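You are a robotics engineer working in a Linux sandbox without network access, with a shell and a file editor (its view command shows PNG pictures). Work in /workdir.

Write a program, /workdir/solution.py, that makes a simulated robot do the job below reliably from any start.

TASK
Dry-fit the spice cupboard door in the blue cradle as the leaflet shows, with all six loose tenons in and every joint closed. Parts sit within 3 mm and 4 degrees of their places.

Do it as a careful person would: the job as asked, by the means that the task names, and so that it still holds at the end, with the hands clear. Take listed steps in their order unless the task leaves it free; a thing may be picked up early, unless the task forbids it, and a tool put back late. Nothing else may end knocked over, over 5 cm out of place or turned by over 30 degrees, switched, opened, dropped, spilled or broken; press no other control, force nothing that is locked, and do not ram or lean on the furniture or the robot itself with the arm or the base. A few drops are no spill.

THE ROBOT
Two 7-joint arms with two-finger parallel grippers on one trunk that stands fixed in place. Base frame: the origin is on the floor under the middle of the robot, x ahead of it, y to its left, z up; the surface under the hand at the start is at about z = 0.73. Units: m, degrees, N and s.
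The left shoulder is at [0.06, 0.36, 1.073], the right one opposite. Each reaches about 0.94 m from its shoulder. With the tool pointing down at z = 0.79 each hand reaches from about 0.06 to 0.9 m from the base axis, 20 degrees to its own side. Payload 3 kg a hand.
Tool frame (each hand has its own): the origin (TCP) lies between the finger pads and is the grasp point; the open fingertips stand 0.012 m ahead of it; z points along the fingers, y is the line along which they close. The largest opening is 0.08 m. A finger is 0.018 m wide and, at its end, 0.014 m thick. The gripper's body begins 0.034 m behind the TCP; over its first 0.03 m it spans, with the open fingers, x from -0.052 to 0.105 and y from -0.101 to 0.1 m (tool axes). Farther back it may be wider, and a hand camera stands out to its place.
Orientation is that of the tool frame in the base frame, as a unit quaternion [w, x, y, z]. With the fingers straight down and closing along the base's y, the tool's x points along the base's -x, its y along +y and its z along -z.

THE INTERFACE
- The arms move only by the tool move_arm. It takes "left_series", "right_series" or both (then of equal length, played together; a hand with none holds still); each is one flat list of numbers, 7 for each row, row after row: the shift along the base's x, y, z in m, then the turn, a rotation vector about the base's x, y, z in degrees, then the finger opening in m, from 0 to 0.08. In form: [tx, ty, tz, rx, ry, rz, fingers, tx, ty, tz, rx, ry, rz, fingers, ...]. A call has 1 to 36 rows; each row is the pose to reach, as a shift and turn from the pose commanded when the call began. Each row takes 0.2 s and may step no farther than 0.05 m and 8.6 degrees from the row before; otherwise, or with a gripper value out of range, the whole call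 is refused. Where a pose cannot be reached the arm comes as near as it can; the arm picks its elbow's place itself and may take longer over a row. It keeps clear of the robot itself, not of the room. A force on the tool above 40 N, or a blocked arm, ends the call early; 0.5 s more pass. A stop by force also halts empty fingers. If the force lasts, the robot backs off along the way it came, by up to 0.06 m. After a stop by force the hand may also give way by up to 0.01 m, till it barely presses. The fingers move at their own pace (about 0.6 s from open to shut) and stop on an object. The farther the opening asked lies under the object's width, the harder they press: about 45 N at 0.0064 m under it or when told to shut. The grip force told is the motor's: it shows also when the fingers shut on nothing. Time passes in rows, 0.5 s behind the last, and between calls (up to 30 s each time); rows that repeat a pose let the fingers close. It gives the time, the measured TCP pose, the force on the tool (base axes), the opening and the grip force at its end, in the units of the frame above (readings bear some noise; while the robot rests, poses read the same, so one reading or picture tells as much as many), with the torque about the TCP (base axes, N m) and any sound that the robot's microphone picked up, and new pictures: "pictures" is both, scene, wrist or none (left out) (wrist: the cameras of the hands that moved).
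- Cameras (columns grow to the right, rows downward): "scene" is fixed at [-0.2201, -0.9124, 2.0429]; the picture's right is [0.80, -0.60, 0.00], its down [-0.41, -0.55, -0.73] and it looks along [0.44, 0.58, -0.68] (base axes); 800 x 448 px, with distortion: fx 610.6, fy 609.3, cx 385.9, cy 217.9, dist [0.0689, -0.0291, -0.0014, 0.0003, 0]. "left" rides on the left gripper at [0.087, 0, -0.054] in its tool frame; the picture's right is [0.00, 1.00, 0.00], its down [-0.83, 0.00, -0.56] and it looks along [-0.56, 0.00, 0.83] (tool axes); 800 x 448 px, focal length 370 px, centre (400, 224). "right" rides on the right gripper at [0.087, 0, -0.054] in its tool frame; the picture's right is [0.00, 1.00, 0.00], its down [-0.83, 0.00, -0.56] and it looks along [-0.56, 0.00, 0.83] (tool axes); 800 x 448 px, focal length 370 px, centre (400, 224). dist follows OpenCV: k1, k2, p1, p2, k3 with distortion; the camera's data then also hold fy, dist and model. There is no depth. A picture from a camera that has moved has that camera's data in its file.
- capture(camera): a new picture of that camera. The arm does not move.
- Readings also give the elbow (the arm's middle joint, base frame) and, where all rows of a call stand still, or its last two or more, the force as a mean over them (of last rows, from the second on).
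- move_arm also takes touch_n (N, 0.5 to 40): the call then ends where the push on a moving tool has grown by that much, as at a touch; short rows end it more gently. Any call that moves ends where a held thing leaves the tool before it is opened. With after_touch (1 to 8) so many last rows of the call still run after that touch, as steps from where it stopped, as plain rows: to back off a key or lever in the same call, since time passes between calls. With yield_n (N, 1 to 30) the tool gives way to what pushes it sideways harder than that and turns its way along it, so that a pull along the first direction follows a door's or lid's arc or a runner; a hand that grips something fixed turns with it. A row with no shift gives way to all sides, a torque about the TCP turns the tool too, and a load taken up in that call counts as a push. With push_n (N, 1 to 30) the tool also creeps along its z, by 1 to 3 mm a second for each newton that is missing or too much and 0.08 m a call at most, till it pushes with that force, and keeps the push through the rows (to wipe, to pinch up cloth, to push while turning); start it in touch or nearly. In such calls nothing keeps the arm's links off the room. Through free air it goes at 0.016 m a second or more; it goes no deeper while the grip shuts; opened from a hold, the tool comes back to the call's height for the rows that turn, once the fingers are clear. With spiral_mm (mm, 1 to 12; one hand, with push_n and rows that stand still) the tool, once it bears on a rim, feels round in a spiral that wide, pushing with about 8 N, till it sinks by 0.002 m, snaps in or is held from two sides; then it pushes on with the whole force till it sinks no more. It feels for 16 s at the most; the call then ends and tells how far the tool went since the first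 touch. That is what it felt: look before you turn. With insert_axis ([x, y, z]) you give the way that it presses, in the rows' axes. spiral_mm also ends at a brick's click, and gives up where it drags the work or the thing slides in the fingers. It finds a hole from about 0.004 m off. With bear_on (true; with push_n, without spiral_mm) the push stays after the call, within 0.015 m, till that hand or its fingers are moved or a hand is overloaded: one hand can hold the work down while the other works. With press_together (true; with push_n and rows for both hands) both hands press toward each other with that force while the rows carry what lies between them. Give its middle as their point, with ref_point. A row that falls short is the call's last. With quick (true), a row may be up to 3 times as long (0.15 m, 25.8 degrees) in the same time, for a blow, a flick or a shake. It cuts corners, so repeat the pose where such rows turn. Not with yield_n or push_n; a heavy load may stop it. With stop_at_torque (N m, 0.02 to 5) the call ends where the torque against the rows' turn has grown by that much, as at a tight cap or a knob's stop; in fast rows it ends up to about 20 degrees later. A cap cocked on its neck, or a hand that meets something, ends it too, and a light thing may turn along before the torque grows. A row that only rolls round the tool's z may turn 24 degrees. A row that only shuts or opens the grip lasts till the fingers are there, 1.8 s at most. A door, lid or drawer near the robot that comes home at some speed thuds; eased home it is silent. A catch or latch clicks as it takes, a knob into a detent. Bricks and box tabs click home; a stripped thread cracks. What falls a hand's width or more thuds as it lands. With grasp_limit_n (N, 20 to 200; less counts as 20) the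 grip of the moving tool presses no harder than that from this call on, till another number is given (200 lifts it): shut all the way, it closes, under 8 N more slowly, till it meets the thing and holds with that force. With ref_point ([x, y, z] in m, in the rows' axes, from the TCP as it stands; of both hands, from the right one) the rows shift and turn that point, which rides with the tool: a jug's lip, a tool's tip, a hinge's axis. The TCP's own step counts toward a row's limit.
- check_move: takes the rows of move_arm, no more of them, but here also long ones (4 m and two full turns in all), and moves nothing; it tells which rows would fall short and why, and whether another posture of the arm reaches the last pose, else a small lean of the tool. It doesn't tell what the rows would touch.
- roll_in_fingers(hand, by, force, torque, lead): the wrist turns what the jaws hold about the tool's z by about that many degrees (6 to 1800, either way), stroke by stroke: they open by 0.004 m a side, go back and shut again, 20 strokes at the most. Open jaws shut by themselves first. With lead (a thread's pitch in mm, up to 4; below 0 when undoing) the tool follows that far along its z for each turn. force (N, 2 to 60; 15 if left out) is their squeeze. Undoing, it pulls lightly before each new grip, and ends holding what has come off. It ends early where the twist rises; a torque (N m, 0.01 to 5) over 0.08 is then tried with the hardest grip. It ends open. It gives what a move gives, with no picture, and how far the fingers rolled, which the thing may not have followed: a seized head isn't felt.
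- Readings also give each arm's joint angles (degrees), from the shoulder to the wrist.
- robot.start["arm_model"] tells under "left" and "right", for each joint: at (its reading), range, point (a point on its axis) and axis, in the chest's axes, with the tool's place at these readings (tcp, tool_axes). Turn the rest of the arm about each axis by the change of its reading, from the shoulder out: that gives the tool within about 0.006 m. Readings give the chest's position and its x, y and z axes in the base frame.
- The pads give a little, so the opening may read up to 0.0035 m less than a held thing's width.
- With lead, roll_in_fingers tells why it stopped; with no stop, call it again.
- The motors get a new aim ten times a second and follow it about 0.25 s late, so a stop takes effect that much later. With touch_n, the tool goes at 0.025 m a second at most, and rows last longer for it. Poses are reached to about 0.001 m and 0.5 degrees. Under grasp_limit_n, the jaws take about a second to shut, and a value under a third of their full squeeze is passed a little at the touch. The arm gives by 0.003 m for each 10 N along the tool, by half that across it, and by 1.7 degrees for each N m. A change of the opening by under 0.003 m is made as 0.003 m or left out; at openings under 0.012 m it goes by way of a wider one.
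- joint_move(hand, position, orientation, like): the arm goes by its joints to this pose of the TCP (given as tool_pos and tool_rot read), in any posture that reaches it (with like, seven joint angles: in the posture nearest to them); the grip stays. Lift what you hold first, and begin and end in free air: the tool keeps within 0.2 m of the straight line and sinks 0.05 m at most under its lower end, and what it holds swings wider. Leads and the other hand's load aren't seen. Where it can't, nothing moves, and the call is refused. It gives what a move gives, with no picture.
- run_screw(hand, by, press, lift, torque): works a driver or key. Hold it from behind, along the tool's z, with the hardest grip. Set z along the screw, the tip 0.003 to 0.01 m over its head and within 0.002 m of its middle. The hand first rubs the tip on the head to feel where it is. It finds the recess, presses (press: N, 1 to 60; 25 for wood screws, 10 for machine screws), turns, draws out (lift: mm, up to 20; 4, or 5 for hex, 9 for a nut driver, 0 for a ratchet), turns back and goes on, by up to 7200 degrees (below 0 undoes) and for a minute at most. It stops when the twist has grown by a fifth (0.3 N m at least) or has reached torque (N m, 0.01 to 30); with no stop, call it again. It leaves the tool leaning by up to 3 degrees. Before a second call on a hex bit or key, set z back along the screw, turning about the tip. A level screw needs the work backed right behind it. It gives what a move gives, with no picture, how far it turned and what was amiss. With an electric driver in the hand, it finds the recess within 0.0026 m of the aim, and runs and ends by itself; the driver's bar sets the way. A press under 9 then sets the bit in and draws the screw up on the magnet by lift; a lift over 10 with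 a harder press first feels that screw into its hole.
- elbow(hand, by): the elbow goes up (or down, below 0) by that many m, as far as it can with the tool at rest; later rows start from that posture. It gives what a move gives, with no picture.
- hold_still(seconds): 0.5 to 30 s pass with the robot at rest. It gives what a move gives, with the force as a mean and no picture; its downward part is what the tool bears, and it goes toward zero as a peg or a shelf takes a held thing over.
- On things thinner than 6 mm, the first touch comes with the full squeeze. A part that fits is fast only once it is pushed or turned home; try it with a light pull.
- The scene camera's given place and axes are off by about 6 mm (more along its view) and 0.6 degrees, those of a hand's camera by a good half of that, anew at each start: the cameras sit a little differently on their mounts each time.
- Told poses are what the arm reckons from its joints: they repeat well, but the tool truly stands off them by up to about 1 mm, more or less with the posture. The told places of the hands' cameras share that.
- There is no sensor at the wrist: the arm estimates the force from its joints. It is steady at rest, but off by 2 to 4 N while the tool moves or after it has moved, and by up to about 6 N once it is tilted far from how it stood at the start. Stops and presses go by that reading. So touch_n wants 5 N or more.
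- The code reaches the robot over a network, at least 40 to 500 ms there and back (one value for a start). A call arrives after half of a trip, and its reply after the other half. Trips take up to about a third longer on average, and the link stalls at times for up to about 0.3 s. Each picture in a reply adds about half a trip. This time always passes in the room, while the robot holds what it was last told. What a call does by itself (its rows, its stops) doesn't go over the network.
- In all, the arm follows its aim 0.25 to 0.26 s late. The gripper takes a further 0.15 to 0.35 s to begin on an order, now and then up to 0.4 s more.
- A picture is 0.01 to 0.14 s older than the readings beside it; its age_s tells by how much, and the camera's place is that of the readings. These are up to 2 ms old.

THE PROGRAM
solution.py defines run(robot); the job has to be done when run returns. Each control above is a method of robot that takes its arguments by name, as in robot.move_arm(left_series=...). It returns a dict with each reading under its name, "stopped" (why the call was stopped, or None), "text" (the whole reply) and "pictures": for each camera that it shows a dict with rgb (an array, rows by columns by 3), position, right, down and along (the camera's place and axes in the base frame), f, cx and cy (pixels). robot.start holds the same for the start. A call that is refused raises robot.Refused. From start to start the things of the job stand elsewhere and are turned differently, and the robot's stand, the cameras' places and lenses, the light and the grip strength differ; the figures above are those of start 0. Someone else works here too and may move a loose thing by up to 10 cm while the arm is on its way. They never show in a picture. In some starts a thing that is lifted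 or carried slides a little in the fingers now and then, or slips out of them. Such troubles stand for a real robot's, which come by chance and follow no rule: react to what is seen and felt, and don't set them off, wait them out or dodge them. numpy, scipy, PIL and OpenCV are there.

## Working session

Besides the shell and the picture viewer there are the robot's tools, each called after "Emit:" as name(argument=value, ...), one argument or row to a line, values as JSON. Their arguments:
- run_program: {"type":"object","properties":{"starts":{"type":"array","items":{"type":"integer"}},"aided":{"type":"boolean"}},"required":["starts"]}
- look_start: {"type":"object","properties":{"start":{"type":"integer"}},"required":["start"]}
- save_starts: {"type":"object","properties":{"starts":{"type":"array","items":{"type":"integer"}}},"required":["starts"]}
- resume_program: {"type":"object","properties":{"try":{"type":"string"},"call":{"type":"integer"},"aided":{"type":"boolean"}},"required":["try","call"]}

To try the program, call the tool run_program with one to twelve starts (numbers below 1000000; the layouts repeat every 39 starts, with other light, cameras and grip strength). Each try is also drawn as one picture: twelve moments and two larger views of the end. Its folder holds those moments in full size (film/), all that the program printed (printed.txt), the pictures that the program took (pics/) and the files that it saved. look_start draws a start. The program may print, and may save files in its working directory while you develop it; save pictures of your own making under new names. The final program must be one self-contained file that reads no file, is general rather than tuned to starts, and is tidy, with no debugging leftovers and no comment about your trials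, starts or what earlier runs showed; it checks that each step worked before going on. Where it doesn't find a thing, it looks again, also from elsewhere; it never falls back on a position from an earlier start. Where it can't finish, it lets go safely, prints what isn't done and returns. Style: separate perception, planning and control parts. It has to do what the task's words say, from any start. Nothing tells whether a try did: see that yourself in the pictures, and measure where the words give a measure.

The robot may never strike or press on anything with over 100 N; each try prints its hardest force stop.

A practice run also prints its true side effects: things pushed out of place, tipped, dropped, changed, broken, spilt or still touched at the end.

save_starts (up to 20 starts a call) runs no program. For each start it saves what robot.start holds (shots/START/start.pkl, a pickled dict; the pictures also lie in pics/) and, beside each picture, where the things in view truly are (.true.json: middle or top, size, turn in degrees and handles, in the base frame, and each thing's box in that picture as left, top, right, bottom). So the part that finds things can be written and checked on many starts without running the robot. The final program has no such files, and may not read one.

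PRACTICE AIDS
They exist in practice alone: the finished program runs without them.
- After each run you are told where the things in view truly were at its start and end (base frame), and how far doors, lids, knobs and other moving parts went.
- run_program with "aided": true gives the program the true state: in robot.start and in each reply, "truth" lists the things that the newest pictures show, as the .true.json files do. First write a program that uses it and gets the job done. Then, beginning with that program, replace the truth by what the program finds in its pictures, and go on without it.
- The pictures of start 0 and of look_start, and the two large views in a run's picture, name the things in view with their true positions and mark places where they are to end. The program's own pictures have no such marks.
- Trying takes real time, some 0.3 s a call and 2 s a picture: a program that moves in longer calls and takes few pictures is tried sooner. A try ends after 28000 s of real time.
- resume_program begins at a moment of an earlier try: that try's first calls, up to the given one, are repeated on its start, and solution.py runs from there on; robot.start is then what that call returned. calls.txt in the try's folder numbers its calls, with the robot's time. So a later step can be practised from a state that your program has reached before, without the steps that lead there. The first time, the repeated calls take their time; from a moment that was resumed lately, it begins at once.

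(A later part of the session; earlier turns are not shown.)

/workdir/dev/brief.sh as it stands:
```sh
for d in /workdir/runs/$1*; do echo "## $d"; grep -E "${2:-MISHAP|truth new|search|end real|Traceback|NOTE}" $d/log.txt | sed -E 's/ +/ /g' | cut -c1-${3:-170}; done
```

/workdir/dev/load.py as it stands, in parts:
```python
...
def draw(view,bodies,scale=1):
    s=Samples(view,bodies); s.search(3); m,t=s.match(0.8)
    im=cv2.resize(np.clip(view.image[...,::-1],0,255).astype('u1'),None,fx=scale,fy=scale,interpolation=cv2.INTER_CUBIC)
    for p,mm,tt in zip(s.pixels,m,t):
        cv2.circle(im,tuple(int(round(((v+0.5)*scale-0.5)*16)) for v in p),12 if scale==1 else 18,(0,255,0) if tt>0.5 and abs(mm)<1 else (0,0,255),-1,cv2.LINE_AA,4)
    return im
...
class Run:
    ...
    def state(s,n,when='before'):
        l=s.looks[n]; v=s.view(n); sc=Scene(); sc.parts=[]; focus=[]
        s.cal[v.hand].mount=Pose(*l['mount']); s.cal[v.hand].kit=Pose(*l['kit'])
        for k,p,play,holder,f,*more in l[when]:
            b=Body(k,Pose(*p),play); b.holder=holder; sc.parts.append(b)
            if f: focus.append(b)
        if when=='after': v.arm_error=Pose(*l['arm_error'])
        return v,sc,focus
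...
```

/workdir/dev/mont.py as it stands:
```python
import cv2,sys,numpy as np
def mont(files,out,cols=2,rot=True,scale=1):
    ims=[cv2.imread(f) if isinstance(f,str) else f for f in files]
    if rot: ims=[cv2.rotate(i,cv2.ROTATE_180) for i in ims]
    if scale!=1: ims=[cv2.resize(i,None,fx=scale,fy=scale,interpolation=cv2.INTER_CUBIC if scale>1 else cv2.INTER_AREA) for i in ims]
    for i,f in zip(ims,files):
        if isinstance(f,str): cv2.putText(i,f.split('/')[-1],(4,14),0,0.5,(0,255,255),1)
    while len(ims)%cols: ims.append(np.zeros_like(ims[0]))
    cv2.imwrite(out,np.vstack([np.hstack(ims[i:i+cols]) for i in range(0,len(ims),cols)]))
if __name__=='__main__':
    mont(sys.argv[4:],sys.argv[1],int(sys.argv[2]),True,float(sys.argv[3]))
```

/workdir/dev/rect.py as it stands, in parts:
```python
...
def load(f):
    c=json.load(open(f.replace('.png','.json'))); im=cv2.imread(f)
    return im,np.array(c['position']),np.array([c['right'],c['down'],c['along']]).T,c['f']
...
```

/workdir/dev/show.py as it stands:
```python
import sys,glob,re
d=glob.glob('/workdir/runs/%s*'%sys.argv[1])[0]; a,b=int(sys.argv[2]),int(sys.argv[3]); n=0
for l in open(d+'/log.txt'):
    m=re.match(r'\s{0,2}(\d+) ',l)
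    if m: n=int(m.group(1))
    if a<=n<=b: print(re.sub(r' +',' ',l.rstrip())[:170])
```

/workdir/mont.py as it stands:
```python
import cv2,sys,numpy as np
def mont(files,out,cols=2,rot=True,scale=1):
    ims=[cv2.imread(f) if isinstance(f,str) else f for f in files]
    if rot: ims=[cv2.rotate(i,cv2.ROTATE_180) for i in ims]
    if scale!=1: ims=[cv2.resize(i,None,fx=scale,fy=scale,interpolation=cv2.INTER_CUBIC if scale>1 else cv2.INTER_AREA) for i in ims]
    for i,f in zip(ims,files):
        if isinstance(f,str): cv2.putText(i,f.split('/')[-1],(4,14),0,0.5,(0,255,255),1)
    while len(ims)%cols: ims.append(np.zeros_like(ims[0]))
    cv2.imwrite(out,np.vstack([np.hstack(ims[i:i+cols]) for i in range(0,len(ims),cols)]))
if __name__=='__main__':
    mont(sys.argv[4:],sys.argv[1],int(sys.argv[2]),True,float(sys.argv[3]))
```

```bash
cd /workdir; awk 'NR%8==0' /tmp/mon.txt | cut -c1-80 | tail -12; bash dev/brief.sh 013 "MISHAP|truth new|end real|NOTE|SLID" 150 | grep -v "bottom stile isn't" | cut -c1-150 | head -90
```

```text
07:31:58 Mem: 3984 900 2955 13 350 3084 1.09 0.69 0.31 1/167 3694 17
07:35:59 Mem: 3984 850 2993 13 363 3134 0.49 0.57 0.35 3/164 3763 15
07:39:59 Mem: 3984 734 3114 13 360 3250 0.45 0.49 0.37 5/151 3837 11
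07:43:59 Mem: 3984 743 3164 13 300 3241 0.28 0.37 0.35 1/151 3894 11
07:47:59 Mem: 3984 397 3534 13 276 3586 0.03 0.20 0.28 2/132 3987 3
## /workdir/runs/013_start100
 31 NOTE recover bottom stile tool [-188.4 0.1 35.2] gap 42.0 clock 84.0
 34 NOTE recover bottom stile tool [-187.9 139.9 80.4] gap 42.0 clock 96.2
 39 NOTE recover bottom stile tool [-191.3 2. 35.9] gap 42.0 clock 111.1
 57 NOTE recover bottom stile tool [-190.8 1. 35.9] gap 42.0 clock 170.4
 75 NOTE recover bottom stile tool [-188.5 0.9 35.4] gap 42.0 clock 229.6
 78 NOTE recover bottom stile tool [-187.7 139.3 80.2] gap 42.0 clock 241.6
 83 NOTE recover bottom stile tool [-188.1 1.4 35.6] gap 42.0 clock 256.6
 86 NOTE recover bottom stile tool [-187.4 139.7 80.9] gap 42.0 clock 269.2
 91 NOTE recover bottom stile tool [-189.3 1. 35.9] gap 42.0 clock 284.5
 92 NOTE impasse the bottom stile step keeps going wrong
 93 end real 352
## /workdir/runs/013_start101
459 MISHAP the top stile doesn't go into its place
459 NOTE recover top stile held tool [ 0.1 1.9 257.6] gap 20.1 clock 754.7
459 NOTE impasse the top stile can't be put in
460 end real 1266
## /workdir/runs/013_start102
 65 truth new: twin groove rail [-41. 360. 62.] -92.0 0
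350 MISHAP the panel doesn't go into its place
350 NOTE recover panel held tool [ 0.2 -66.2 329. ] gap 5.9 clock 584.5
350 NOTE impasse the panel can't be put in
351 end real 893
## /workdir/runs/013_start103
 68 MISHAP the left hand has met something
 68 NOTE recover tenon tool [-179.6 -252.1 107.8] gap 47.8 clock 158.4
 71 MISHAP the left hand has met something
 71 NOTE recover tenon tool [-180.3 -248.5 106.9] gap 48.0 clock 163.5
 74 MISHAP the left hand has met something
 74 NOTE recover tenon tool [-180.1 -248. 106.3] gap 48.0 clock 168.5
 77 MISHAP the left hand has met something
 77 NOTE recover tenon tool [-178.6 -242.1 87.9] gap 48.0 clock 173.6
 80 MISHAP the left hand has met something
 80 NOTE recover tenon tool [-179. -243.1 87.2] gap 48.0 clock 177.9
 84 MISHAP the left hand has met something
 84 NOTE recover tenon tool [-179.3 -244.2 86.7] gap 48.0 clock 183.2
 89 MISHAP the left arm was stopped: stopped in row 7 (left hand): the force on the tool passed its limit at 48 N (the readings are from after the sto
 89 NOTE recover tenon tool [-179.8 -253. 79.2] gap 48.0 clock 190.6
 93 MISHAP the left hand has met something
 93 NOTE recover tenon tool [-177. -245.8 53. ] gap 48.0 clock 197.2
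 98 MISHAP the left hand has met something
 98 NOTE recover tenon tool [-176.6 -245.2 52. ] gap 48.0 clock 204.6
103 MISHAP the left hand has met something
103 NOTE recover tenon tool [-176.5 -245.1 51.4] gap 48.0 clock 211.9
105 NOTE impasse the tenon step keeps going wrong
107 MISHAP the end rail isn't where it was
107 NOTE recover end rail tool [ 95.7 199.8 157.5] gap 48.0 clock 220.3
111 truth new: twin groove rail [201. 244. 54.] 98.0 34
146 MISHAP the twin rail isn't where it was
146 NOTE recover twin rail tool [-39.8 359.4 157.4] gap 43.0 clock 303.7
198 end real 593
## /workdir/runs/013_start104
123 MISHAP the left arm was stopped: stopped in row 5 (left hand): the held thing left the tool; the commanded pose is now the measured one
123 NOTE recover end rail held tool [-107.3 337.1 147. ] gap 0.0 clock 234.0
191 MISHAP the left arm was stopped: stopped in row 12 (left hand): the held thing left the tool; the commanded pose is now the measured one
191 NOTE recover twin rail held tool [-101. 139.9 227.2] gap 0.0 clock 364.4
194 truth new: twin groove rail [-136. 251. 56.] -10.0 90
215 end real 548
## /workdir/runs/013_start105
180 truth new: end rail [-219. 60. 62.] 0.0 0
 SLID HELD panel 172/0.95 at[ 1.8 67.4 280. ] moved[-2.4 0. 1.6 0.1 -0.1 0.2] err[-0.2 -0.6 3. ] yaw+0 tilt0
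 SLID HELD panel 113/0.98 at[ 1. -71.2 278.9] moved[-1.1 0.1 1.7 0.1 -0.2 0.1] err[-1. -0.2 2.9] yaw+0 tilt0
422 end real 1039
## /workdir/runs/013_start106
 90 MISHAP the left arm was stopped: stopped in row 2 (left hand): the force on the tool passed its limit at 40 N (the readings are from after the sto
 90 NOTE recover tenon tool [ 0.4 -0.3 87.7] gap 4.2 clock 201.5
365 end real 1005
## /workdir/runs/013_start107
 SLID HELD panel 137/0.83 at[ 0.7 75.8 253.5] moved[ 4.7 -0.1 -2.4 0. -2.2 0. ] err[ 0.7 4.8 -2.5] yaw+1 tilt3
303 MISHAP the left hand doesn't get to its place
303 NOTE recover panel tool [ 0.2 55.1 217.7] gap 5.6 clock 544.7
317 MISHAP the right arm was stopped: stopped in row 9 (right hand): the force on the tool passed its limit at 55 N (the readings are from after the s
317 NOTE recover panel held tool [ -1.1 -61.2 242.9] gap 6.0 clock 576.7
317 NOTE impasse the panel can't be put in
318 end real 906
```

```bash
cd /workdir && python3 dev/show.py 013_start100 15 40 | cut -c1-150; cat > /tmp/a.py <<'EOF'
exec(open('/workdir/dev/load.py').read())
r=Run('013_start100'); L=sorted(r.looks)[:2]
ims=[]
for n in L:
    v,sc,f=r.state(n,'after'); ims.append(draw(v,[sc.kit]+sc.parts))
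cv2.imwrite('/workdir/v/a.png',np.vstack(ims))
EOF
python3 /tmp/a.py
```

```text
 15 calibrated left 6 views 5675/0.89 mount [-0.6 1.2 0.6 -0.2 -0.3 0.2] kit [684.5 159. 739.9] [-0.1 0.1 -0.2] arm mean [ 0.2 0.2 -0. ] sd [0.2 0.6 0
 26 calibrated right 5 views 4868/0.90 mount [-1.9 -0.2 2.4 -0.1 -0.1 0.4] kit [684.5 161.3 739.9] [0.1 0. 0.1] arm mean [ 0.2 0. -0. ] sd [0.4 0.1 0.
 26 search 11s [('twin rail', [-233.0, 229.0, 62.0], 77, 0), ('end rail', [-27.0, 357.0, 62.0], -159, 0), ('end rail', [88.0, 100.0, 62.0], 132, 0)] m
 27 === bottom stile at [-190.1 -0.2] -> bottom stile [0. 0.] by left grasp [180. 0. 0.] [0. 0. 8.5] open 42 cost 0.0 clock 75.7 real 86
 29 look l tcp[-191.8 -0.4 81. ] arm[-0. -1.1 -0.6] kit 349/0.86
 bottom stile 437/0.99 at[-190.8 0.1 27. ] moved[ 0.3 0.7 0.4 0. -0. 0.1] err[-0.8 0.1 1. ] yaw+0 tilt0
 31 look l tcp[-188.4 0.1 35.2] arm[ 0.1 0.8 -0.1] kit 109/0.66
 bottom stile 445/0.29 at[-188.3 0.3 26.7] moved[ 0.2 -2.5 -0.3 -0. 0.1 0.5] err[1.7 0.3 0.7] yaw+1 tilt0
 31 search 12s [('bottom stile', [-188.0, 140.0, 25.0], 90, 0)] missing [] leaflet [161. 134. -9.] -1.0
 31 MISHAP the bottom stile isn't where it was
 31 NOTE recover bottom stile tool [-188.4 0.1 35.2] gap 42.0 clock 84.0
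 32 === bottom stile at [-187.8 139.6] -> bottom stile [0. 0.] by left grasp [180. 10. 0.] [0. 0. 9.9] open 42 cost 0.4 clock 92.1 real 110
 34 look l tcp[-187.9 139.9 80.4] arm[ 0.3 -0.3 -0.4] kit 289/0.74
 bottom stile 438/0.40 at[-190.1 139.8 25.4] moved[0.2 2.4 0.5 0. 0. 0.2]
 34 search 7s [('bottom stile', [-190.0, 0.0, 27.0], 90, 0)] missing [] leaflet [161. 134. -9.] -1.0
 34 MISHAP the bottom stile isn't where it was
 34 NOTE recover bottom stile tool [-187.9 139.9 80.4] gap 42.0 clock 96.2
 35 === bottom stile at [-190.3 0.5] -> bottom stile [0. 0.] by left grasp [180. 0. 0.] [0. 0. 8.5] open 42 cost 0.0 clock 104.2 real 125
 37 look l tcp[-191.3 0.3 81.3] arm[ 0. -1.4 -0.5] kit 356/0.84
 bottom stile 437/0.98 at[-190.9 0.7 27.3] moved[ 0.2 0.6 0.3 0. -0. 0.1] err[-0.9 0.7 1.3] yaw+0 tilt0
 39 look l tcp[-191.3 2. 35.9] arm[ 1.2 -1.4 -0.2] kit 102/1.00
 bottom stile 445/0.29 at[-190.5 1.6 27. ] moved[ 0.9 -0.4 -0.3 -0. 0. 0.8] err[-0.5 1.6 1. ] yaw+1 tilt0
 39 search 7s [] missing ['bottom stile'] leaflet [161. 134. -9.] -1.0
 39 MISHAP the bottom stile isn't where it was
 39 NOTE recover bottom stile tool [-191.3 2. 35.9] gap 42.0 clock 111.1
```

View /workdir/v/a.png

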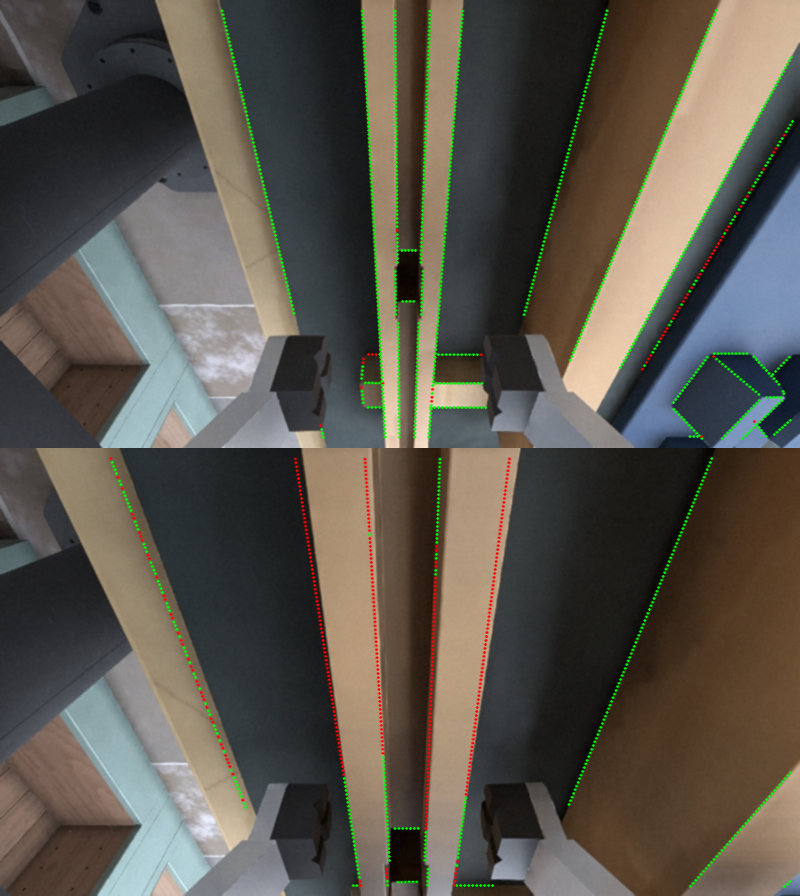

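```bash
cd /workdir && grep -h calibrated runs/013*/log.txt | sed -E 's/ +/ /g; s/calibrated//; s/views//' | cut -c1-140; bash dev/brief.sh 013 "PRESSED" 100 | sed -E 's/ ?[0-9]+ PRESSED //; s/ proud//; s/lower/lo/; s/upper/up/; s/ tenon//; s/left/L/; s/right/R/; s/middle/M/' | tr '\n' ';' | sed 's/##/\n/g' | cut -c1-420; echo; python3 dev/show.py 013_start101 405 425
```

```text
 15  left 6  5675/0.89 mount [-0.6 1.2 0.6 -0.2 -0.3 0.2] kit [684.5 159. 739.9] [-0.1 0.1 -0.2] arm mean [ 0.2 0.2 -0. ] sd [0.2 0.6 0.5]
 26  right 5  4868/0.90 mount [-1.9 -0.2 2.4 -0.1 -0.1 0.4] kit [684.5 161.3 739.9] [0.1 0. 0.1] arm mean [ 0.2 0. -0. ] sd [0.4 0.1 0.3]
 15  left 6  5625/0.83 mount [-1.7 4.3 5.1 0.3 0.1 0.1] kit [735.6 109.9 739.8] [-0.1 0.1 0. ] arm mean [ 0.1 -0. -0. ] sd [0.3 0.6 0.5]
 26  right 5  4838/0.89 mount [-1.2 -1.4 -3.3 -0.2 -0.2 -0.1] kit [734.8 110.6 739.7] [0.1 0.1 0. ] arm mean [ 0.3 0.1 -0. ] sd [0.4 0.2 0.4
 13  left 5  4968/0.88 mount [ 1.5 -4.9 -0.5 -0.3 0.2 -0.1] kit [635.4 -40.6 740.2] [-0.1 -0. 0. ] arm mean [ 0.5 0. -0. ] sd [0.3 0.4 0.4]
 26  right 6  5740/0.89 mount [ 1.5 3. 0.1 0.2 -0.1 -0.2] kit [634.9 -39.7 738.9] [0.1 0.1 0. ] arm mean [ 0.1 -0. -0. ] sd [0.2 0.2 0.4]
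 15  left 6  5728/0.90 mount [ 2.8 -1.8 0.6 -0. -0.4 0.1] kit [735.3 9.7 739.6] [-0.1 0. -0. ] arm mean [ 0.4 0.1 -0. ] sd [0.3 0.4 0.4]
 28  right 6  5809/0.90 mount [ 1.8 -1.4 4.3 0. -0.1 -0.1] kit [735.8 10. 739.6] [ 0. 0. -0.1] arm mean [ 0.1 0. -0. ] sd [0.3 0.2 0.5]
 15  left 6  5746/0.84 mount [-0.6 -0.2 4.6 0.1 0.4 0.2] kit [685.9 159.5 739.2] [-0.1 0. -0. ] arm mean [ 0.3 -0. -0. ] sd [0.3 0.5 0.5]
 26  right 5  4932/0.86 mount [ 1.4 1. 4.9 -0. -0.1 -0.1] kit [685.4 160.2 739.5] [ 0. -0. 0.] arm mean [ 0.2 -0. 0. ] sd [0.3 0.3 0.3]
 15  left 6  5694/0.90 mount [-1. -2.1 -1.5 -0.2 -0.3 0.1] kit [735.3 -39.9 739. ] [-0. 0.1 0. ] arm mean [ 0.3 0.1 -0. ] sd [0.3 0.3 0.5]
 28  right 6  5760/0.90 mount [ 0.1 -0.1 -1.4 0.1 0.6 -0.1] kit [736.4 -39.9 738.3] [ 0.2 0.2 -0.4] arm mean [ 0.2 0.2 -0. ] sd [0.6 0.4 0.4
 15  left 6  5713/0.86 mount [-1. -2.7 -6.7 -0.7 0.1 -0.1] kit [585.4 109.9 739.7] [-0.1 -0. 0. ] arm mean [ 0.4 0. -0. ] sd [0.3 0.4 0.4]
 26  right 5  4796/0.87 mount [-2.3 3.6 -3.6 -0.1 -0. -0.2] kit [585.5 110.5 739.6] [0.1 0. 0. ] arm mean [0.2 0.1 0. ] sd [0.3 0.2 0.3]
 15  left 6  5659/0.87 mount [-1.2 1.6 2.4 -0.1 -0.2 0.1] kit [735.2 109.9 739.3] [-0.1 0.1 -0. ] arm mean [ 0.3 -0. -0. ] sd [0.4 0.4 0.5]
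 26  right 5  4798/0.88 mount [-1.3 0.3 -3.8 0.1 -0.1 0.3] kit [735.6 110.7 739.7] [ 0.2 0.1 -0.1] arm mean [ 0.4 0. -0. ] sd [0.5 0.2 0.2]

 /workdir/runs/013_start100;
 /workdir/runs/013_start101;bottom stile -0.1;lo L -0.4;lo M -0.2;lo R -0.8;M rail 1.3;M rail 1.4;M rail 1.2;L rail 1.0;L rail 0.6;R rail 0.3;L panel 0.4;R panel 1.2;R panel 1.1;R panel 1.1;up L 0.1;up M 0.1;up R 0.1;
 /workdir/runs/013_start102;bottom stile -0.0;lo L -1.0;lo M -0.8;lo R -0.9;L rail 0.4;M rail 0.3;R rail 0.5;L panel 11.9;L panel 14.2;L panel 11.1;
 /workdir/runs/013_start103;bottom stile -0.3;L rail 0.3;R rail 0.2;
 /workdir/runs/013_start104;bottom stile -0.4;lo L -0.8;lo M -0.8;lo R -0.8;L rail 0.4;R rail -0.3;
 /workdir/runs/013_start105;bottom stile -0.2;lo L -0.4;lo M -0.5;lo R -0.8;L rail 0.4;M rail 0.4;R rail 0.5;L panel 0.6;R panel 0.5;up L -0.3;up M 0.6;up R 0.4;top stile 1.0;top stile -0.6;top stile -0.5;top stile -0.4;
 /workdir/runs/013_start106;bottom stile 0.0;lo L -1.4;lo R -0.7;M rail 1.2;M rail 1.0;L rail 0.7;R rail -0.1;L panel 0.4;R panel 0.5;up L -0.0;up M 0.3;up R -0.6;top stile 0.9;top stile -0.5;top stile -0.3;top stile -0.8;
 /workdir/runs/013_start107;bottom stile 0.1;lo L -0.8;lo M -0.3;lo R -0.4;L rail -0.0;R rail -0.3;M rail 0.7;L panel 15.3;L panel 15.2;

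405 push 8.0 -> 19.7 off [ 2. -0.3] F[-3.4, 1.4, 16.0] at [-1.2 1. ]
406 push 23.0 -> 22.8 off [-0.1 -0.7] F[-0.3, 0.4, -1.2] at [-1.2 1. ]
407 push 8.0 -> 11.4 off [-0. -1.8] F[-2.1, -1.8, 4.2] at [1.1 0.5]
408 push 23.0 -> 23.0 off [-0. 0.6] F[-2.8, 1.6, -2.9] at [1.1 0.5]
409 push 8.0 -> 18.8 off [ 1.4 -0.9] F[-2.9, 1.9, 14.1] at [-0.4 2.7]
410 push 23.0 -> 22.2 off [ 0.1 -0.4] F[-3.5, 1.1, -3.5] at [-0.4 2.7]
411 push 8.0 -> 18.6 off [ 1.5 -1.1] F[-1.4, 0.9, 13.4] at [-0.7 -0.2]
412 push 23.0 -> 22.1 off [ 0.1 -0.5] F[-3.1, -0.9, -3.5] at [-0.7 -0.2]
413 push 8.0 -> 18.7 off [ 1.4 -0.8] F[-2.2, 1.3, 12.9] at [1.6 1.8]
414 push 23.0 -> 22.1 off [-0. -0.3] F[-0.6, -0.6, -5.8] at [1.6 1.8]
416 look l tcp[ 0.2 1.2 257.1] arm[ 0.4 0.9 -1.6] kit 388/0.94
 HELD top stile 219/0.99 at[ 0.3 1. 248.4] moved[-0. 0. 0.1 -0. -2.9 -0. ] err[ 0.3 -3. 1.4] yaw-0 tilt177
418 look l tcp[ -0.3 2. 237.2] arm[ 0.5 0.8 -1.6] kit 409/0.96
 HELD top stile 219/0.99 at[ -0.2 1.3 228.4] moved[ 0. -0. -0. 0. -0. 0.] err[ 0.8 -2.7 1.4] yaw+0 tilt0
419 push 8.0 -> 19.7 off [ 1.9 -0.4] F[-2.8, 1.5, 16.1] at [0. 1.7]
420 push 23.0 -> 22.5 off [0.1 0.4] F[-2.9, -1.0, -2.0] at [0. 1.7]
421 push 8.0 -> 19.7 off [ 1.5 -0.3] F[-2.2, 1.8, 15.0] at [-0.4 1.3]
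422 push 23.0 -> 22.9 off [ 0.2 -0.4] F[-0.7, 2.7, -3.7] at [-0.4 1.3]
423 push 8.0 -> 19.6 off [ 1.3 -0.3] F[-2.4, 0.6, 17.2] at [0.9 1.6]
424 push 23.0 -> 23.0 off [0.1 0. ] F[-0.6, 1.5, -2.6] at [0.9 1.6]
425 push 8.0 -> 19.4 off [ 1.6 -0.3] F[-1.2, 1.7, 17.4] at [-0.7 2.5]
```

```bash
cd /workdir && python3 dev/show.py 013_start101 368 404 | cut -c1-150; python3 dev/show.py 013_start105 378 402 | cut -c1-150;  python3 dev/show.py 013_start106 322 345 | grep -E "top stile|push" | cut -c1-150
```

```text
368 PRESSED upper right tenon proud 0.1
370 look r tcp[ 0.1 -141.4 251.7] arm[ 0.2 -0. -0.7] kit 811/0.84
 tenon 11/1.00 at[ 0.1 -139.6 181.1] moved[ 0.2 0.3 0.1 -0.6 0.3 -0.5] err[-0.9 0.4 0.1] yaw+0 tilt2
 end rail 128/0.95 at[ 0.6 -139.9 120.3] moved[ 0.1 -0.1 0. 0. 0.1 -0. ] err[-0.4 0.1 1.3] yaw+0 tilt0
371 === top stile at [-120.3 -0.4] -> top stile [0. 0.] by left grasp [180. 0. 0.] [0. 0. 8.5] open 42 cost 0.0 clock 631.5 real 982
373 look l tcp[-120.4 -0.1 80.9] arm[-0. 0. -0.3] kit 257/0.77
 top stile 216/1.00 at[-120.4 -0.4 27.3] moved[-0. 0.1 0.2 -0. -0. 0.1] err[-0.4 -0.4 1.3] yaw+0 tilt0
375 look l tcp[-120.9 2. 35.8] arm[ 1.9 -1.3 -0.2] kit 155/0.89
 top stile 218/0.96 at[-121.4 -0.4 26.8] moved[ 0. 1. -0.4 0. -0. 0.1] err[-1.4 -0.4 0.8] yaw+0 tilt0
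377 grip 0 gap 20.1 force 40.0
380 look l tcp[ 1.5 1.5 259.2] arm[ 0.4 1. -1.7] kit 388/0.92
 HELD top stile 219/1.00 at[ 1.6 1.4 250.3] moved[ 0. -0.1 -0. 0. -0.1 0. ] err[ 0.6 -2.6 2.3] yaw+0 tilt0
382 look l tcp[ 0. 1.1 237.4] arm[ 0.5 1. -1.3] kit 385/0.92
 HELD top stile 219/1.00 at[ 0.1 0.9 228.5] moved[ 0. 0. -0. 0. -0. 0.] err[ 0.1 -2.1 1.5] yaw+0 tilt0
383 push 8.0 -> 18.4 off [ 1.3 -1. ] F[-0.7, -1.0, 13.5] at [0. 1.2]
384 push 23.0 -> 22.6 off [-0.4 0.4] F[-2.7, -0.7, -3.8] at [0. 1.2]
385 push 8.0 -> 18.3 off [ 1. -0.6] F[-3.9, 0.2, 13.9] at [0.6 1. ]
386 push 23.0 -> 22.4 off [0.6 0.6] F[0.2, 0.7, -4.4] at [0.6 1. ]
387 push 8.0 -> 19.6 off [ 1.7 -0.3] F[-1.7, 3.8, 15.5] at [-0.3 2. ]
388 push 23.0 -> 23.0 off [ 0. -0.2] F[-2.0, 0.0, -3.1] at [-0.3 2. ]
389 push 8.0 -> 18.5 off [ 1.5 -0.5] F[-2.0, 1.3, 11.5] at [-0.3 0.2]
390 push 23.0 -> 22.6 off [-0. 0.3] F[-0.4, 1.0, -4.2] at [-0.3 0.2]
391 push 8.0 -> 20.0 off [1.8 0.1] F[-3.9, 0.2, 16.9] at [1.1 1.8]
392 push 23.0 -> 22.5 off [0.2 0.8] F[-1.1, 1.3, -2.5] at [1.1 1.8]
394 look l tcp[ 0.4 1.7 257.9] arm[ 0.6 0.9 -1.6] kit 390/0.94
 HELD top stile 219/1.00 at[ 0.5 1.6 249. ] moved[ 0. -0. -0. 0. -0.2 0. ] err[ 0.5 -2.4 2. ] yaw+1 tilt0
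396 look l tcp[ 0.1 1. 237.4] arm[ 0.6 1.1 -1.5] kit 392/0.92
 HELD top stile 219/1.00 at[ 0.2 0.8 228.5] moved[ 0. 0. 0. -0. 0. 0.] err[ 0.2 -2.2 1.5] yaw+1 tilt0
397 push 8.0 -> 18.4 off [ 1.2 -1. ] F[-2.0, -0.1, 15.0] at [0. 1.2]
398 push 23.0 -> 22.6 off [0.7 0.2] F[-0.3, 2.7, -4.7] at [0. 1.2]
399 push 8.0 -> 18.5 off [ 1.4 -1. ] F[-4.7, -0.5, 15.4] at [-0.4 1.7]
400 push 23.0 -> 22.7 off [ 0.2 -0.3] F[-2.1, 1.2, -5.3] at [-0.4 1.7]
401 push 8.0 -> 18.5 off [ 1.5 -0.9] F[-2.3, 1.5, 12.4] at [0.1 0.4]
402 push 23.0 -> 22.4 off [-0.4 -0.2] F[-1.2, 2.8, -2.7] at [0.1 0.4]
403 push 8.0 -> 19.7 off [ 1.8 -0.6] F[-1.6, -0.5, 15.9] at [0.6 2.1]
404 push 23.0 -> 22.2 off [-0.5 -0.3] F[-0.8, 0.5, -2.8] at [0.6 2.1]
378 grip 32 gap 31.9 force 0.0
380 grip 0 gap 0.0 force 26.6
381 push -3.0 -> 1.0 off [-0.5 0.2] F[-0.2, 1.3, 6.4] at [0. 0.2]
382 push -13.0 -> 1.0 off [-1.4 -0.1] F[-0.5, 1.7, 21.8] at [0. 0.2]
383 push -17.3 -> 1.0 off [-1.5 -0.1] F[-0.7, 0.6, 28.1] at [0. 0.2]
384 push 0.5 -> 1.0 off [-0.2 0.2] F[-0.4, 0.2, 3.3] at [0. 0.2]
385 PRESSED top stile proud 1.0
387 look r tcp[ -1.4 0.1 268.2] arm[ 1.1 -0.7 -1.9] kit 556/0.92
 top stile 204/0.99 at[ -0.7 0.5 205.9] moved[ 0. 0.8 1.4 -0.2 0.1 0. ] err[-0.7 -0.5 1.9] yaw-0 tilt0
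390 look l tcp[ -1.2 140. 279.2] arm[ 0.4 -0.7 0.4] kit 565/0.88
 end rail 46/1.00 at[ -0.1 140.9 120.5] moved[ 0.2 -0.2 -0. -0.1 0. 0.7] err[-1.1 -1.1 1.5] yaw+1 tilt0
392 grip 0 gap 0.0 force 26.4
393 push -3.0 -> -0.4 off [-0.6 0.5] F[1.1, -1.4, 3.3] at [ -0.7 141. ]
394 push -13.0 -> -0.5 off [-0.8 0.5] F[0.8, -0.4, 18.7] at [ -0.7 141. ]
395 push -19.9 -> -0.6 off [-1.8 0.6] F[0.4, -0.5, 30.5] at [ -0.7 141. ]
396 push -1.1 -> -0.4 off [0.4 0.4] F[0.5, -0.7, 4.2] at [ -0.7 141. ]
397 PRESSED top stile proud -0.6
400 look r tcp[ -1.2 -141.2 279. ] arm[ 0.3 -0.1 0.3] kit 760/0.88
 end rail 42/0.95 at[ 0.1 -140. 120.5] moved[-0.1 -0.1 -0. 0.1 -0. 0.2] err[ 0.1 -0. 1.5] yaw+1 tilt0
402 grip 0 gap 0.0 force 26.8
322 push -3.0 -> 1.4 off [-0.1 -0.4] F[2.1, -1.9, 8.3] at [-0.4 -1.8]
323 push -6.4 -> 1.4 off [ 0.1 -0.4] F[1.3, -0.9, 15.9] at [-0.4 -1.8]
324 push 0.9 -> 1.5 off [0.2 0.4] F[1.7, -1.8, 1.2] at [-0.4 -1.8]
328 push -3.0 -> 1.0 off [-0.3 0.7] F[1.1, -0.3, 9.3] at [-0. -1.9]
329 push -13.0 -> 0.9 off [-0.7 0.6] F[0.9, -1.1, 29.8] at [-0. -1.9]
330 push 0.4 -> 1.0 off [-0.1 0.6] F[1.3, -1.8, 3.3] at [-0. -1.9]
331 PRESSED top stile proud 0.9
 top stile 189/0.99 at[ -0.5 -0.4 205.5] moved[ 0. 0.5 1. -0.1 -0.1 0.1] err[-0.5 0.6 1.5] yaw+0 tilt0
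338 push -3.0 -> -0.3 off [-0.4 0.1] F[1.5, 0.2, 8.0] at [ -0.5 141. ]
339 push -13.0 -> -0.5 off [-0.3 0.2] F[0.0, -0.3, 27.9] at [ -0.5 141. ]
340 push -14.7 -> -0.5 off [-0.8 0.1] F[0.5, 0.0, 29.8] at [ -0.5 141. ]
341 push -1.0 -> -0.3 off [-0.2 0. ] F[1.1, -1.3, 4.3] at [ -0.5 141. ]
342 PRESSED top stile proud -0.5
```

```bash
cd /workdir && cat > /tmp/a.py <<'EOF'
exec(open('/workdir/dev/load.py').read())
r=Run('013_start101')
ims=[]
for n in (375,382):
    v,sc,f=r.state(n,'after'); ims.append(draw(v,[sc.kit]+sc.parts))
cv2.imwrite('/workdir/v/a.png',np.vstack(ims))
EOF
python3 /tmp/a.py
```

```text
(no output)
```

View /workdir/v/a.png

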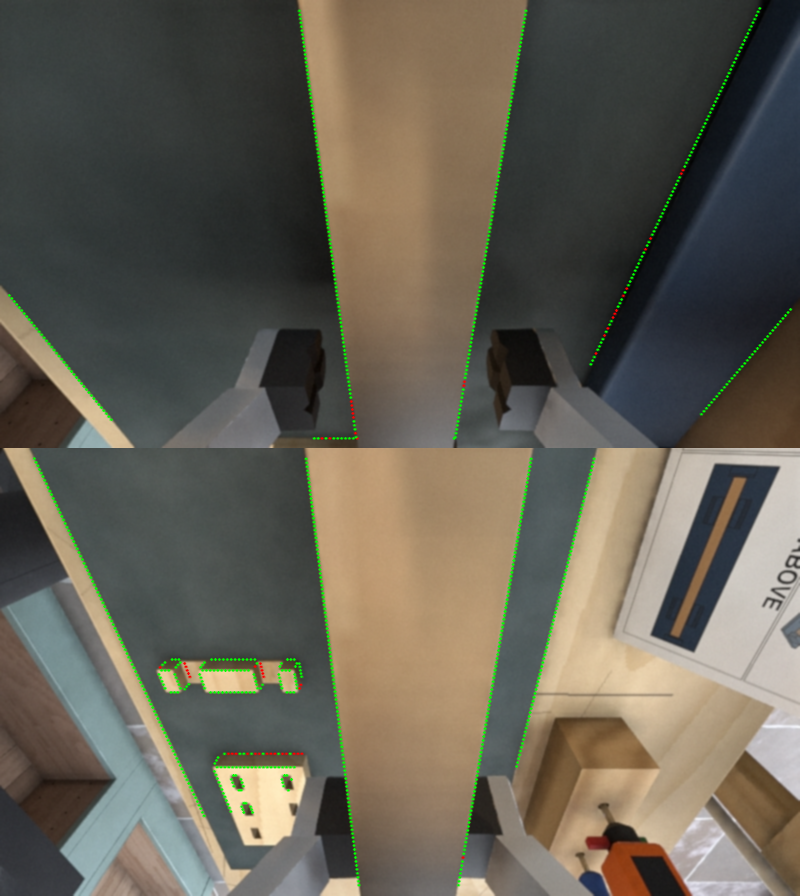

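```bash
cd /workdir && grep -n "=== panel" runs/013_start102/log.txt runs/013_start107/log.txt | cut -c1-170; python3 dev/show.py 013_start107 252 303 | cut -c1-150 | head -70
```

```text
runs/013_start102/log.txt:178:213 === panel at [ -12.7 -289.9] -> left panel [ 0.  70.5] by right grasp [0. 0. 0.] [ 0.  0. 55.] open 28 cost 0.0  clock 392.2 real 529
runs/013_start102/log.txt:225:264 === panel at [  47.4 -289.8] -> right panel [  0.  -70.5] by right grasp [0. 0. 0.] [ 0.  0. 55.] open 28 cost 0.0  clock 465.8 real 670
runs/013_start107/log.txt:174:205 === panel at [ -13.  -290.4] -> the other opening [  0.  -70.5] by right grasp [  0. -20.   0.] [ 0.   0.  57.4] open 28 cost 2.9  clock
runs/013_start107/log.txt:244:278 === panel at [ -0.2 -73.1] -> left panel [ 0.  70.5] by left grasp [180.   0.   0.] [ 0.  0. 55.] open 28 cost 0.0  clock 501.8 real 772
runs/013_start107/log.txt:267:306 === panel at [  46.8 -290. ] -> right panel [  0.  -70.5] by right grasp [  0. -20.   0.] [ 0.   0.  57.4] open 28 cost 2.9  clock 551.3
252 push 137.0 -> 136.9 off [-1.1 0.8] F[0.0, 1.5, 0.1] at [ -1. -73.4]
253 push 126.5 -> 135.0 off [-0. -0.8] F[-1.3, -0.5, 11.4] at [ -1.5 -73.8]
254 push 137.0 -> 136.4 off [-0.9 -0.2] F[1.5, 1.5, -0.2] at [ -1.5 -73.8]
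255 push 126.5 -> 134.7 off [ 0.5 -1.2] F[-1.1, -1.1, 9.4] at [ -0.1 -73.5]
256 push 137.0 -> 136.5 off [-0.3 0.1] F[-0.3, 1.5, -1.5] at [ -0.1 -73.5]
257 push 126.5 -> 135.8 off [-1.2 0.8] F[-0.7, 2.3, 12.7] at [ -1.7 -72.7]
258 push 137.0 -> 136.0 off [-0.7 -0.2] F[0.9, 2.9, 0.3] at [ -1.7 -72.7]
259 push 126.5 -> 134.8 off [ 0.6 -1.1] F[-0.4, -0.5, 10.2] at [ -1. -74.6]
260 push 137.0 -> 136.5 off [-0.5 0.1] F[0.5, 1.5, -1.3] at [ -1. -74.6]
261 push 126.5 -> 135.0 off [ 0.1 -1.1] F[-0.2, -0.7, 11.1] at [ -0.1 -72.4]
262 push 137.0 -> 136.5 off [-0.3 0.3] F[0.1, 1.1, -1.0] at [ -0.1 -72.4]
263 push 126.5 -> 135.7 off [-0.8 0.8] F[-0.7, 1.4, 11.9] at [ -2.4 -73.6]
264 push 137.0 -> 136.7 off [-0.6 0.5] F[-0.5, 1.1, -1.1] at [ -2.4 -73.6]
265 push 126.5 -> 134.8 off [ 0.4 -0.8] F[-0.7, -1.9, 11.4] at [ 0.3 -74.4]
266 push 137.0 -> 136.8 off [-1.1 0.5] F[-1.2, 1.7, -1.0] at [ 0.3 -74.4]
267 push 126.5 -> 134.9 off [-0.1 -1.3] F[-0.2, -0.9, 11.8] at [ -1.3 -71.8]
268 push 137.0 -> 136.4 off [-0.8 0.3] F[0.6, 0.8, -0.6] at [ -1.3 -71.8]
269 push 126.5 -> 135.6 off [-0.9 1. ] F[0.0, 3.4, 12.5] at [ -1.9 -74.9]
270 push 137.0 -> 136.5 off [-0.8 0.4] F[0.0, 1.1, -0.2] at [ -1.9 -74.9]
271 push 126.5 -> 126.3 off [-0.5 0.3] F[0.5, 1.2, -1.4] at [ 0.9 -72.9]
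273 push -3.0 -> 1.8 off [ 0. -0.4] F[0.4, 1.0, 5.9] at [ 0.9 -72.9]
274 push 1.3 -> 1.9 off [ 0.2 -0.4] F[-0.1, 0.7, 2.2] at [ 0.9 -72.9]
275 grip 18 gap 18.0 force 0.2
277 look r tcp[ 1. -73.1 227.6] arm[ 0.4 -0.4 -0.8] kit 577/0.88
 panel 34/0.94 at[ -0.2 -73.1 118. ] moved[-2.3 0.6 -0. 0.2 -0. 0.5] err[-0.2 -4.1 -0. ] yaw-1 tilt0
278 === panel at [ -0.2 -73.1] -> left panel [ 0. 70.5] by left grasp [180. 0. 0.] [ 0. 0. 55.] open 28 cost 0.0 clock 501.8 real 772
280 look l tcp[ 0.6 -73.4 218.6] arm[-0.1 0.1 -0.8] kit 828/0.81
 panel 82/0.93 at[ -0.2 -72.4 118.2] moved[ 0.8 -0. 0.2 -0. -0. 0.2] err[-0.2 -3.4 0.2] yaw-0 tilt0
282 grip 0 gap 6.0 force 39.0
285 look l tcp[ 0.4 69.7 331.8] arm[-1.1 0.6 -0.7] kit 686/0.77
 HELD panel 157/0.68 at[ 0.4 74.2 276.1] moved[ 4.4 -0.1 -0.6 0.4 -2.7 0.7] err[0.4 0.2 0.1] yaw+1 tilt0
 low: end rail(0,-140) 30/0.23
287 look l tcp[ 0.1 69.1 311.7] arm[-0.6 0.5 -0.2] kit 666/0.78
 SLID HELD panel 137/0.83 at[ 0.7 75.8 253.5] moved[ 4.7 -0.1 -2.4 0. -2.2 0. ] err[ 0.7 4.8 -2.5] yaw+1 tilt3
 low: end rail(0,-140) 45/0.31
288 push 126.5 -> 126.9 off [ 0.3 -0.5] F[0.3, -2.0, -0.2] at [-0.6 66.6]
290 push -3.0 -> 10.0 off [2.5 8. ] F[-1.5, 12.4, 22.7] at [-0.6 66.6]
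291 push 9.5 -> 12.0 off [1.3 3.7] F[1.0, 5.1, 3.8] at [-0.6 66.6]
292 grip 18 gap 18.0 force 0.1
294 grip 0 gap 5.6 force 39.1
295 push -3.0 -> 15.3 off [1.9 1.6] F[-2.8, 3.5, 27.8] at [-0.1 60. ]
296 push 14.8 -> 15.5 off [-0.1 0.2] F[0.4, -0.7, 1.4] at [-0.1 60. ]
297 PRESSED left panel proud 15.3
299 push -3.0 -> 15.2 off [2.1 1.1] F[-2.0, 3.1, 29.4] at [-0.1 66. ]
300 push 14.7 -> 15.5 off [ 0.3 -0.4] F[0.3, -1.9, 0.6] at [-0.1 66. ]
301 PRESSED left panel proud 15.2
303 MISHAP the left hand doesn't get to its place
303 NOTE recover panel tool [ 0.2 55.1 217.7] gap 5.6 clock 544.7
```

```bash
cd /workdir && cat > /tmp/a.py <<'EOF'
exec(open('/workdir/dev/load.py').read())
r=Run('013_start107')
ims=[]
for n,w in ((285,'before'),(285,'after'),(287,'after')):
    v,sc,f=r.state(n,w); ims.append(draw(v,[sc.kit]+sc.parts,2)[:,560:1040])
ims.append(cv2.resize(np.clip(v.image[...,::-1],0,255).astype('u1'),None,fx=2,fy=2,interpolation=cv2.INTER_CUBIC)[:,560:1040])
cv2.imwrite('/workdir/v/a.png',np.hstack(ims))
EOF
python3 /tmp/a.py
```

```text
(no output)
```

View /workdir/v/a.png

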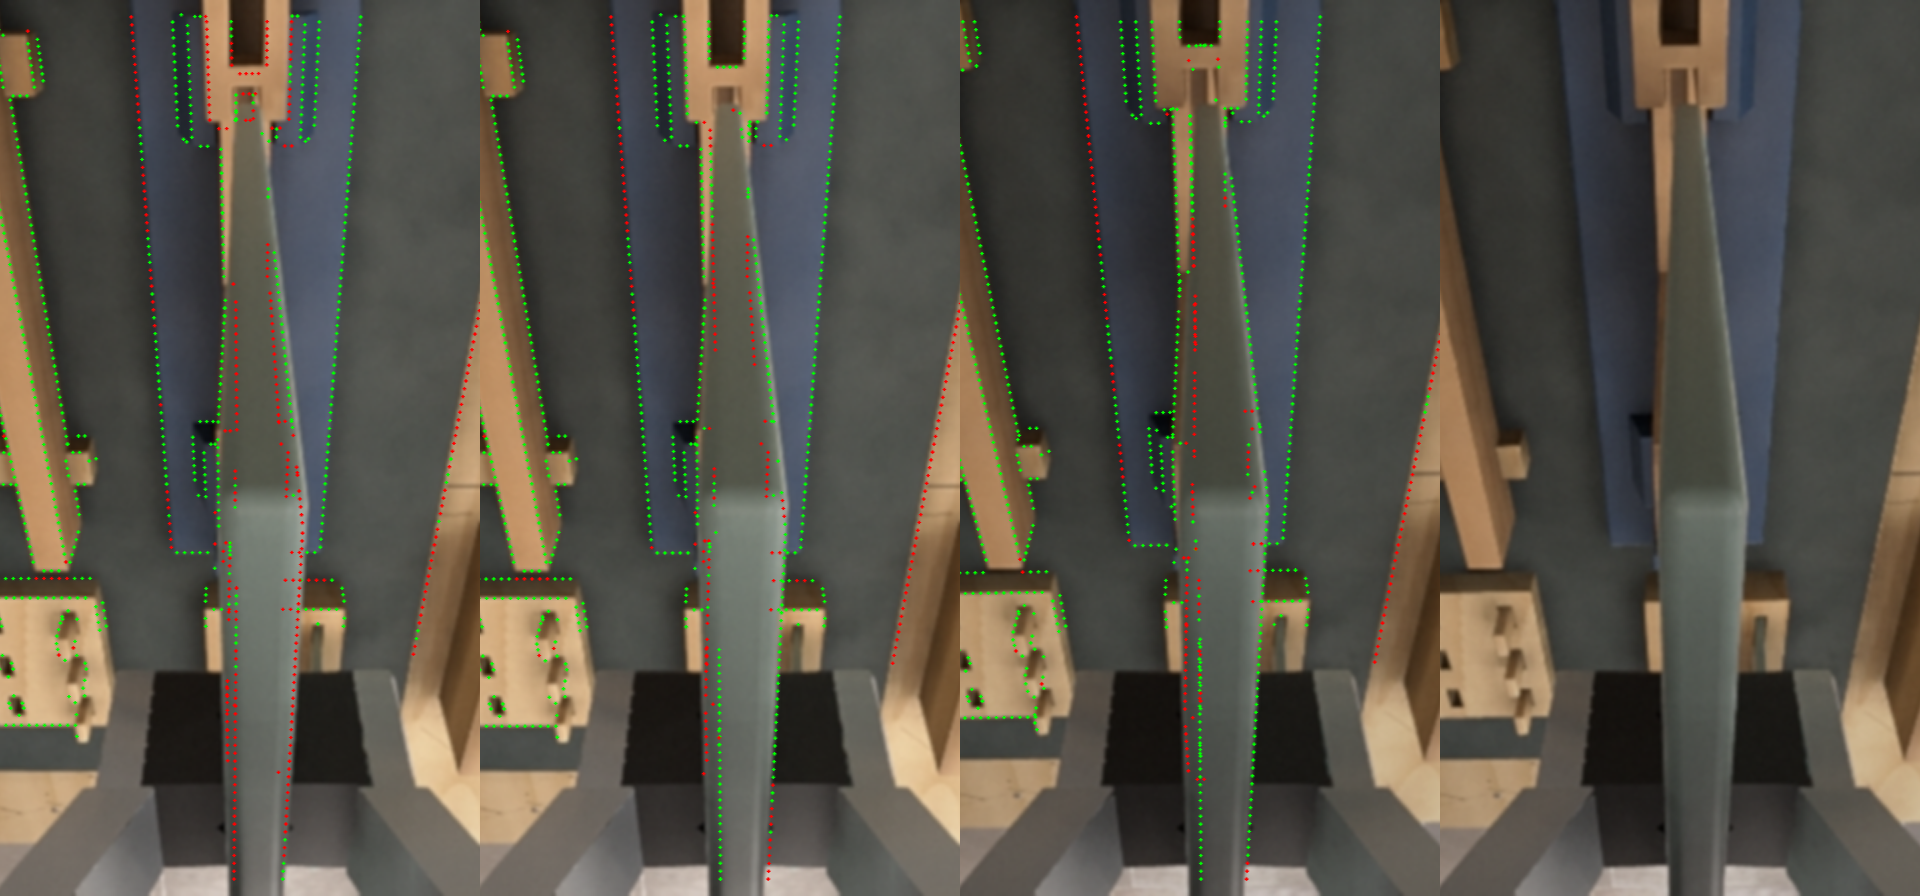

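```bash
cd /workdir && python3 dev/show.py 013_start107 205 218 | cut -c1-150 | grep -v "push 137"; python3 dev/show.py 013_start102 213 245 | cut -c1-150 | grep -v "push 137" | head -32; cat > /tmp/a.py <<'EOF'
exec(open('/workdir/dev/load.py').read())
ims=[]
for name in ('013_start107','013_start102','013_start105','013_start106','013_start101'):
    r=Run(name)
    n=[n for n,l in r.looks.items() if any(h and k=='panel' for k,p,play,h,*f in l['before'])][1]
    v,sc,f=r.state(n,'after'); a=draw(v,[sc.kit]+sc.parts,2)[:,700:900]
    ims+=[a,cv2.resize(np.clip(v.image[...,::-1],0,255).astype('u1'),None,fx=2,fy=2,interpolation=cv2.INTER_CUBIC)[:,700:900]]
cv2.imwrite('/workdir/v/a.png',np.hstack(ims))
EOF
python3 /tmp/a.py
```

```text
205 === panel at [ -13. -290.4] -> the other opening [ 0. -70.5] by right grasp [ 0. -20. 0.] [ 0. 0. 57.4] open 28 cost 2.9 clock 386.9 real 540
207 look r tcp[ -11.8 -289.7 175.3] arm[-0.5 -0.3 0.7] kit 828/0.84
 panel 108/0.47 at[ -13.4 -292.2 73.1] moved[-1.8 0.4 -0. 0.6 -0. -0.2] err[-0.4 -2.2 0.1] yaw-0 tilt3
209 grip 0 gap 6.0 force 39.4
212 look r tcp[ -0.2 -72.1 335.5] arm[-0.1 0.9 -2. ] kit 500/0.95
 HELD panel 156/0.92 at[ 1.4 -70.8 278.5] moved[ 0.8 -1.5 0.6 0. 0.7 -1.8] err[ 0.4 -1.8 2.5] yaw-2 tilt0
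214 look r tcp[ -0.6 -73.2 313.2] arm[ 0.3 0.4 -2.1] kit 488/0.94
 HELD panel 135/0.93 at[ 1. -71. 256.5] moved[ 0.2 0. 0.2 0. -0.2 0. ] err[ 1. -2. 2.5] yaw-2 tilt1
215 push 126.5 -> 134.3 off [ 0.3 -0.8] F[-1.3, -0.6, 9.5] at [ -1.1 -73.1]
217 push 126.5 -> 134.4 off [-0. -0.1] F[-0.5, -1.8, 10.2] at [ -0.5 -73.3]
213 look r tcp[ 0.6 -141.7 222.8] arm[ 0. 0.1 -0.4] kit 755/0.86
 end rail 169/0.99 at[ 0.1 -141.4 120.3] moved[ 0.2 0. 0.8 -0.1 0.2 -0.1] err[ 0.1 -0.4 1.3] yaw-0 tilt0
213 === panel at [ -12.7 -289.9] -> left panel [ 0. 70.5] by right grasp [0. 0. 0.] [ 0. 0. 55.] open 28 cost 0.0 clock 392.2 real 529
215 look r tcp[ -14.5 -289.8 172.3] arm[-0.5 -0.3 0.6] kit 967/0.87
 panel 91/0.86 at[ -12.6 -289. 73. ] moved[ 0.9 -0.2 0.1 -0.5 -0.1 -0.4] err[0.4 1. 0. ] yaw-0 tilt3
217 grip 0 gap 5.9 force 36.1
220 look r tcp[ 0.5 70. 331.9] arm[ 0.3 0. -1.1] kit 656/0.91
 HELD panel 154/0.67 at[ -0.5 66. 277.3] moved[-4.2 1.3 0.2 0.7 2.7 0.6] err[-1.5 -4. 1.3] yaw+1 tilt0
222 look r tcp[ 1.1 71.4 310.5] arm[ 0.3 0.2 -0.9] kit 668/0.91
 HELD panel 171/0.75 at[ 0.4 67.5 255.9] moved[-2.6 0.2 0.1 0.2 1.1 -0.2] err[-1.6 -6.5 0.9] yaw-0 tilt3
223 push 126.5 -> 131.3 off [ 0.4 -0.7] F[-0.4, -1.0, 9.5] at [ 1.1 73.1]
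225 push 126.5 -> 131.2 off [ 0.4 -0.9] F[1.1, -2.6, 7.5] at [ 1.6 72.9]
227 push 126.5 -> 131.3 off [ 0.4 -1.1] F[-0.5, -2.4, 6.5] at [ 0.7 73.9]
229 push 126.5 -> 130.4 off [ 0.6 -0.4] F[-0.6, -1.2, 8.1] at [ 0.7 72.1]
231 push 126.5 -> 131.1 off [ 0.9 -1.4] F[0.3, -3.3, 9.5] at [ 2.1 73.7]
234 look r tcp[ 1.1 73.3 330.9] arm[ 0.3 0.3 -1. ] kit 662/0.90
 HELD panel 173/0.73 at[ 0.5 70.1 276.6] moved[-0.4 -0.1 0.3 -0.1 -0. -0.1] err[-1.5 -6.9 1.6] yaw-0 tilt4
236 look r tcp[ 0.9 73.6 310.4] arm[ 0.2 0.5 -1. ] kit 663/0.92
 HELD panel 166/0.70 at[ 0.2 68.4 255.4] moved[-1.9 0. -0.6 -0. 1.6 -0. ] err[-1.8 -8.6 1.4] yaw-0 tilt4
237 push 126.5 -> 130.2 off [ 0.9 -0.9] F[-1.1, -1.4, 6.3] at [ 1. 74.1]
239 push 126.5 -> 130.1 off [ 0.6 -1. ] F[-2.0, -1.2, 6.7] at [ 0.6 74.5]
241 push 126.5 -> 129.7 off [ 0.5 -0.5] F[-0.9, -1.5, 6.6] at [ 1.1 73.3]
243 push 126.5 -> 130.1 off [ 0.1 -0.5] F[-0.7, -1.3, 4.3] at [ 1.7 74.9]
245 push 126.5 -> 128.9 off [-0.1 -0.6] F[-1.3, -0.3, 5.4] at [-0.2 73.9]
```

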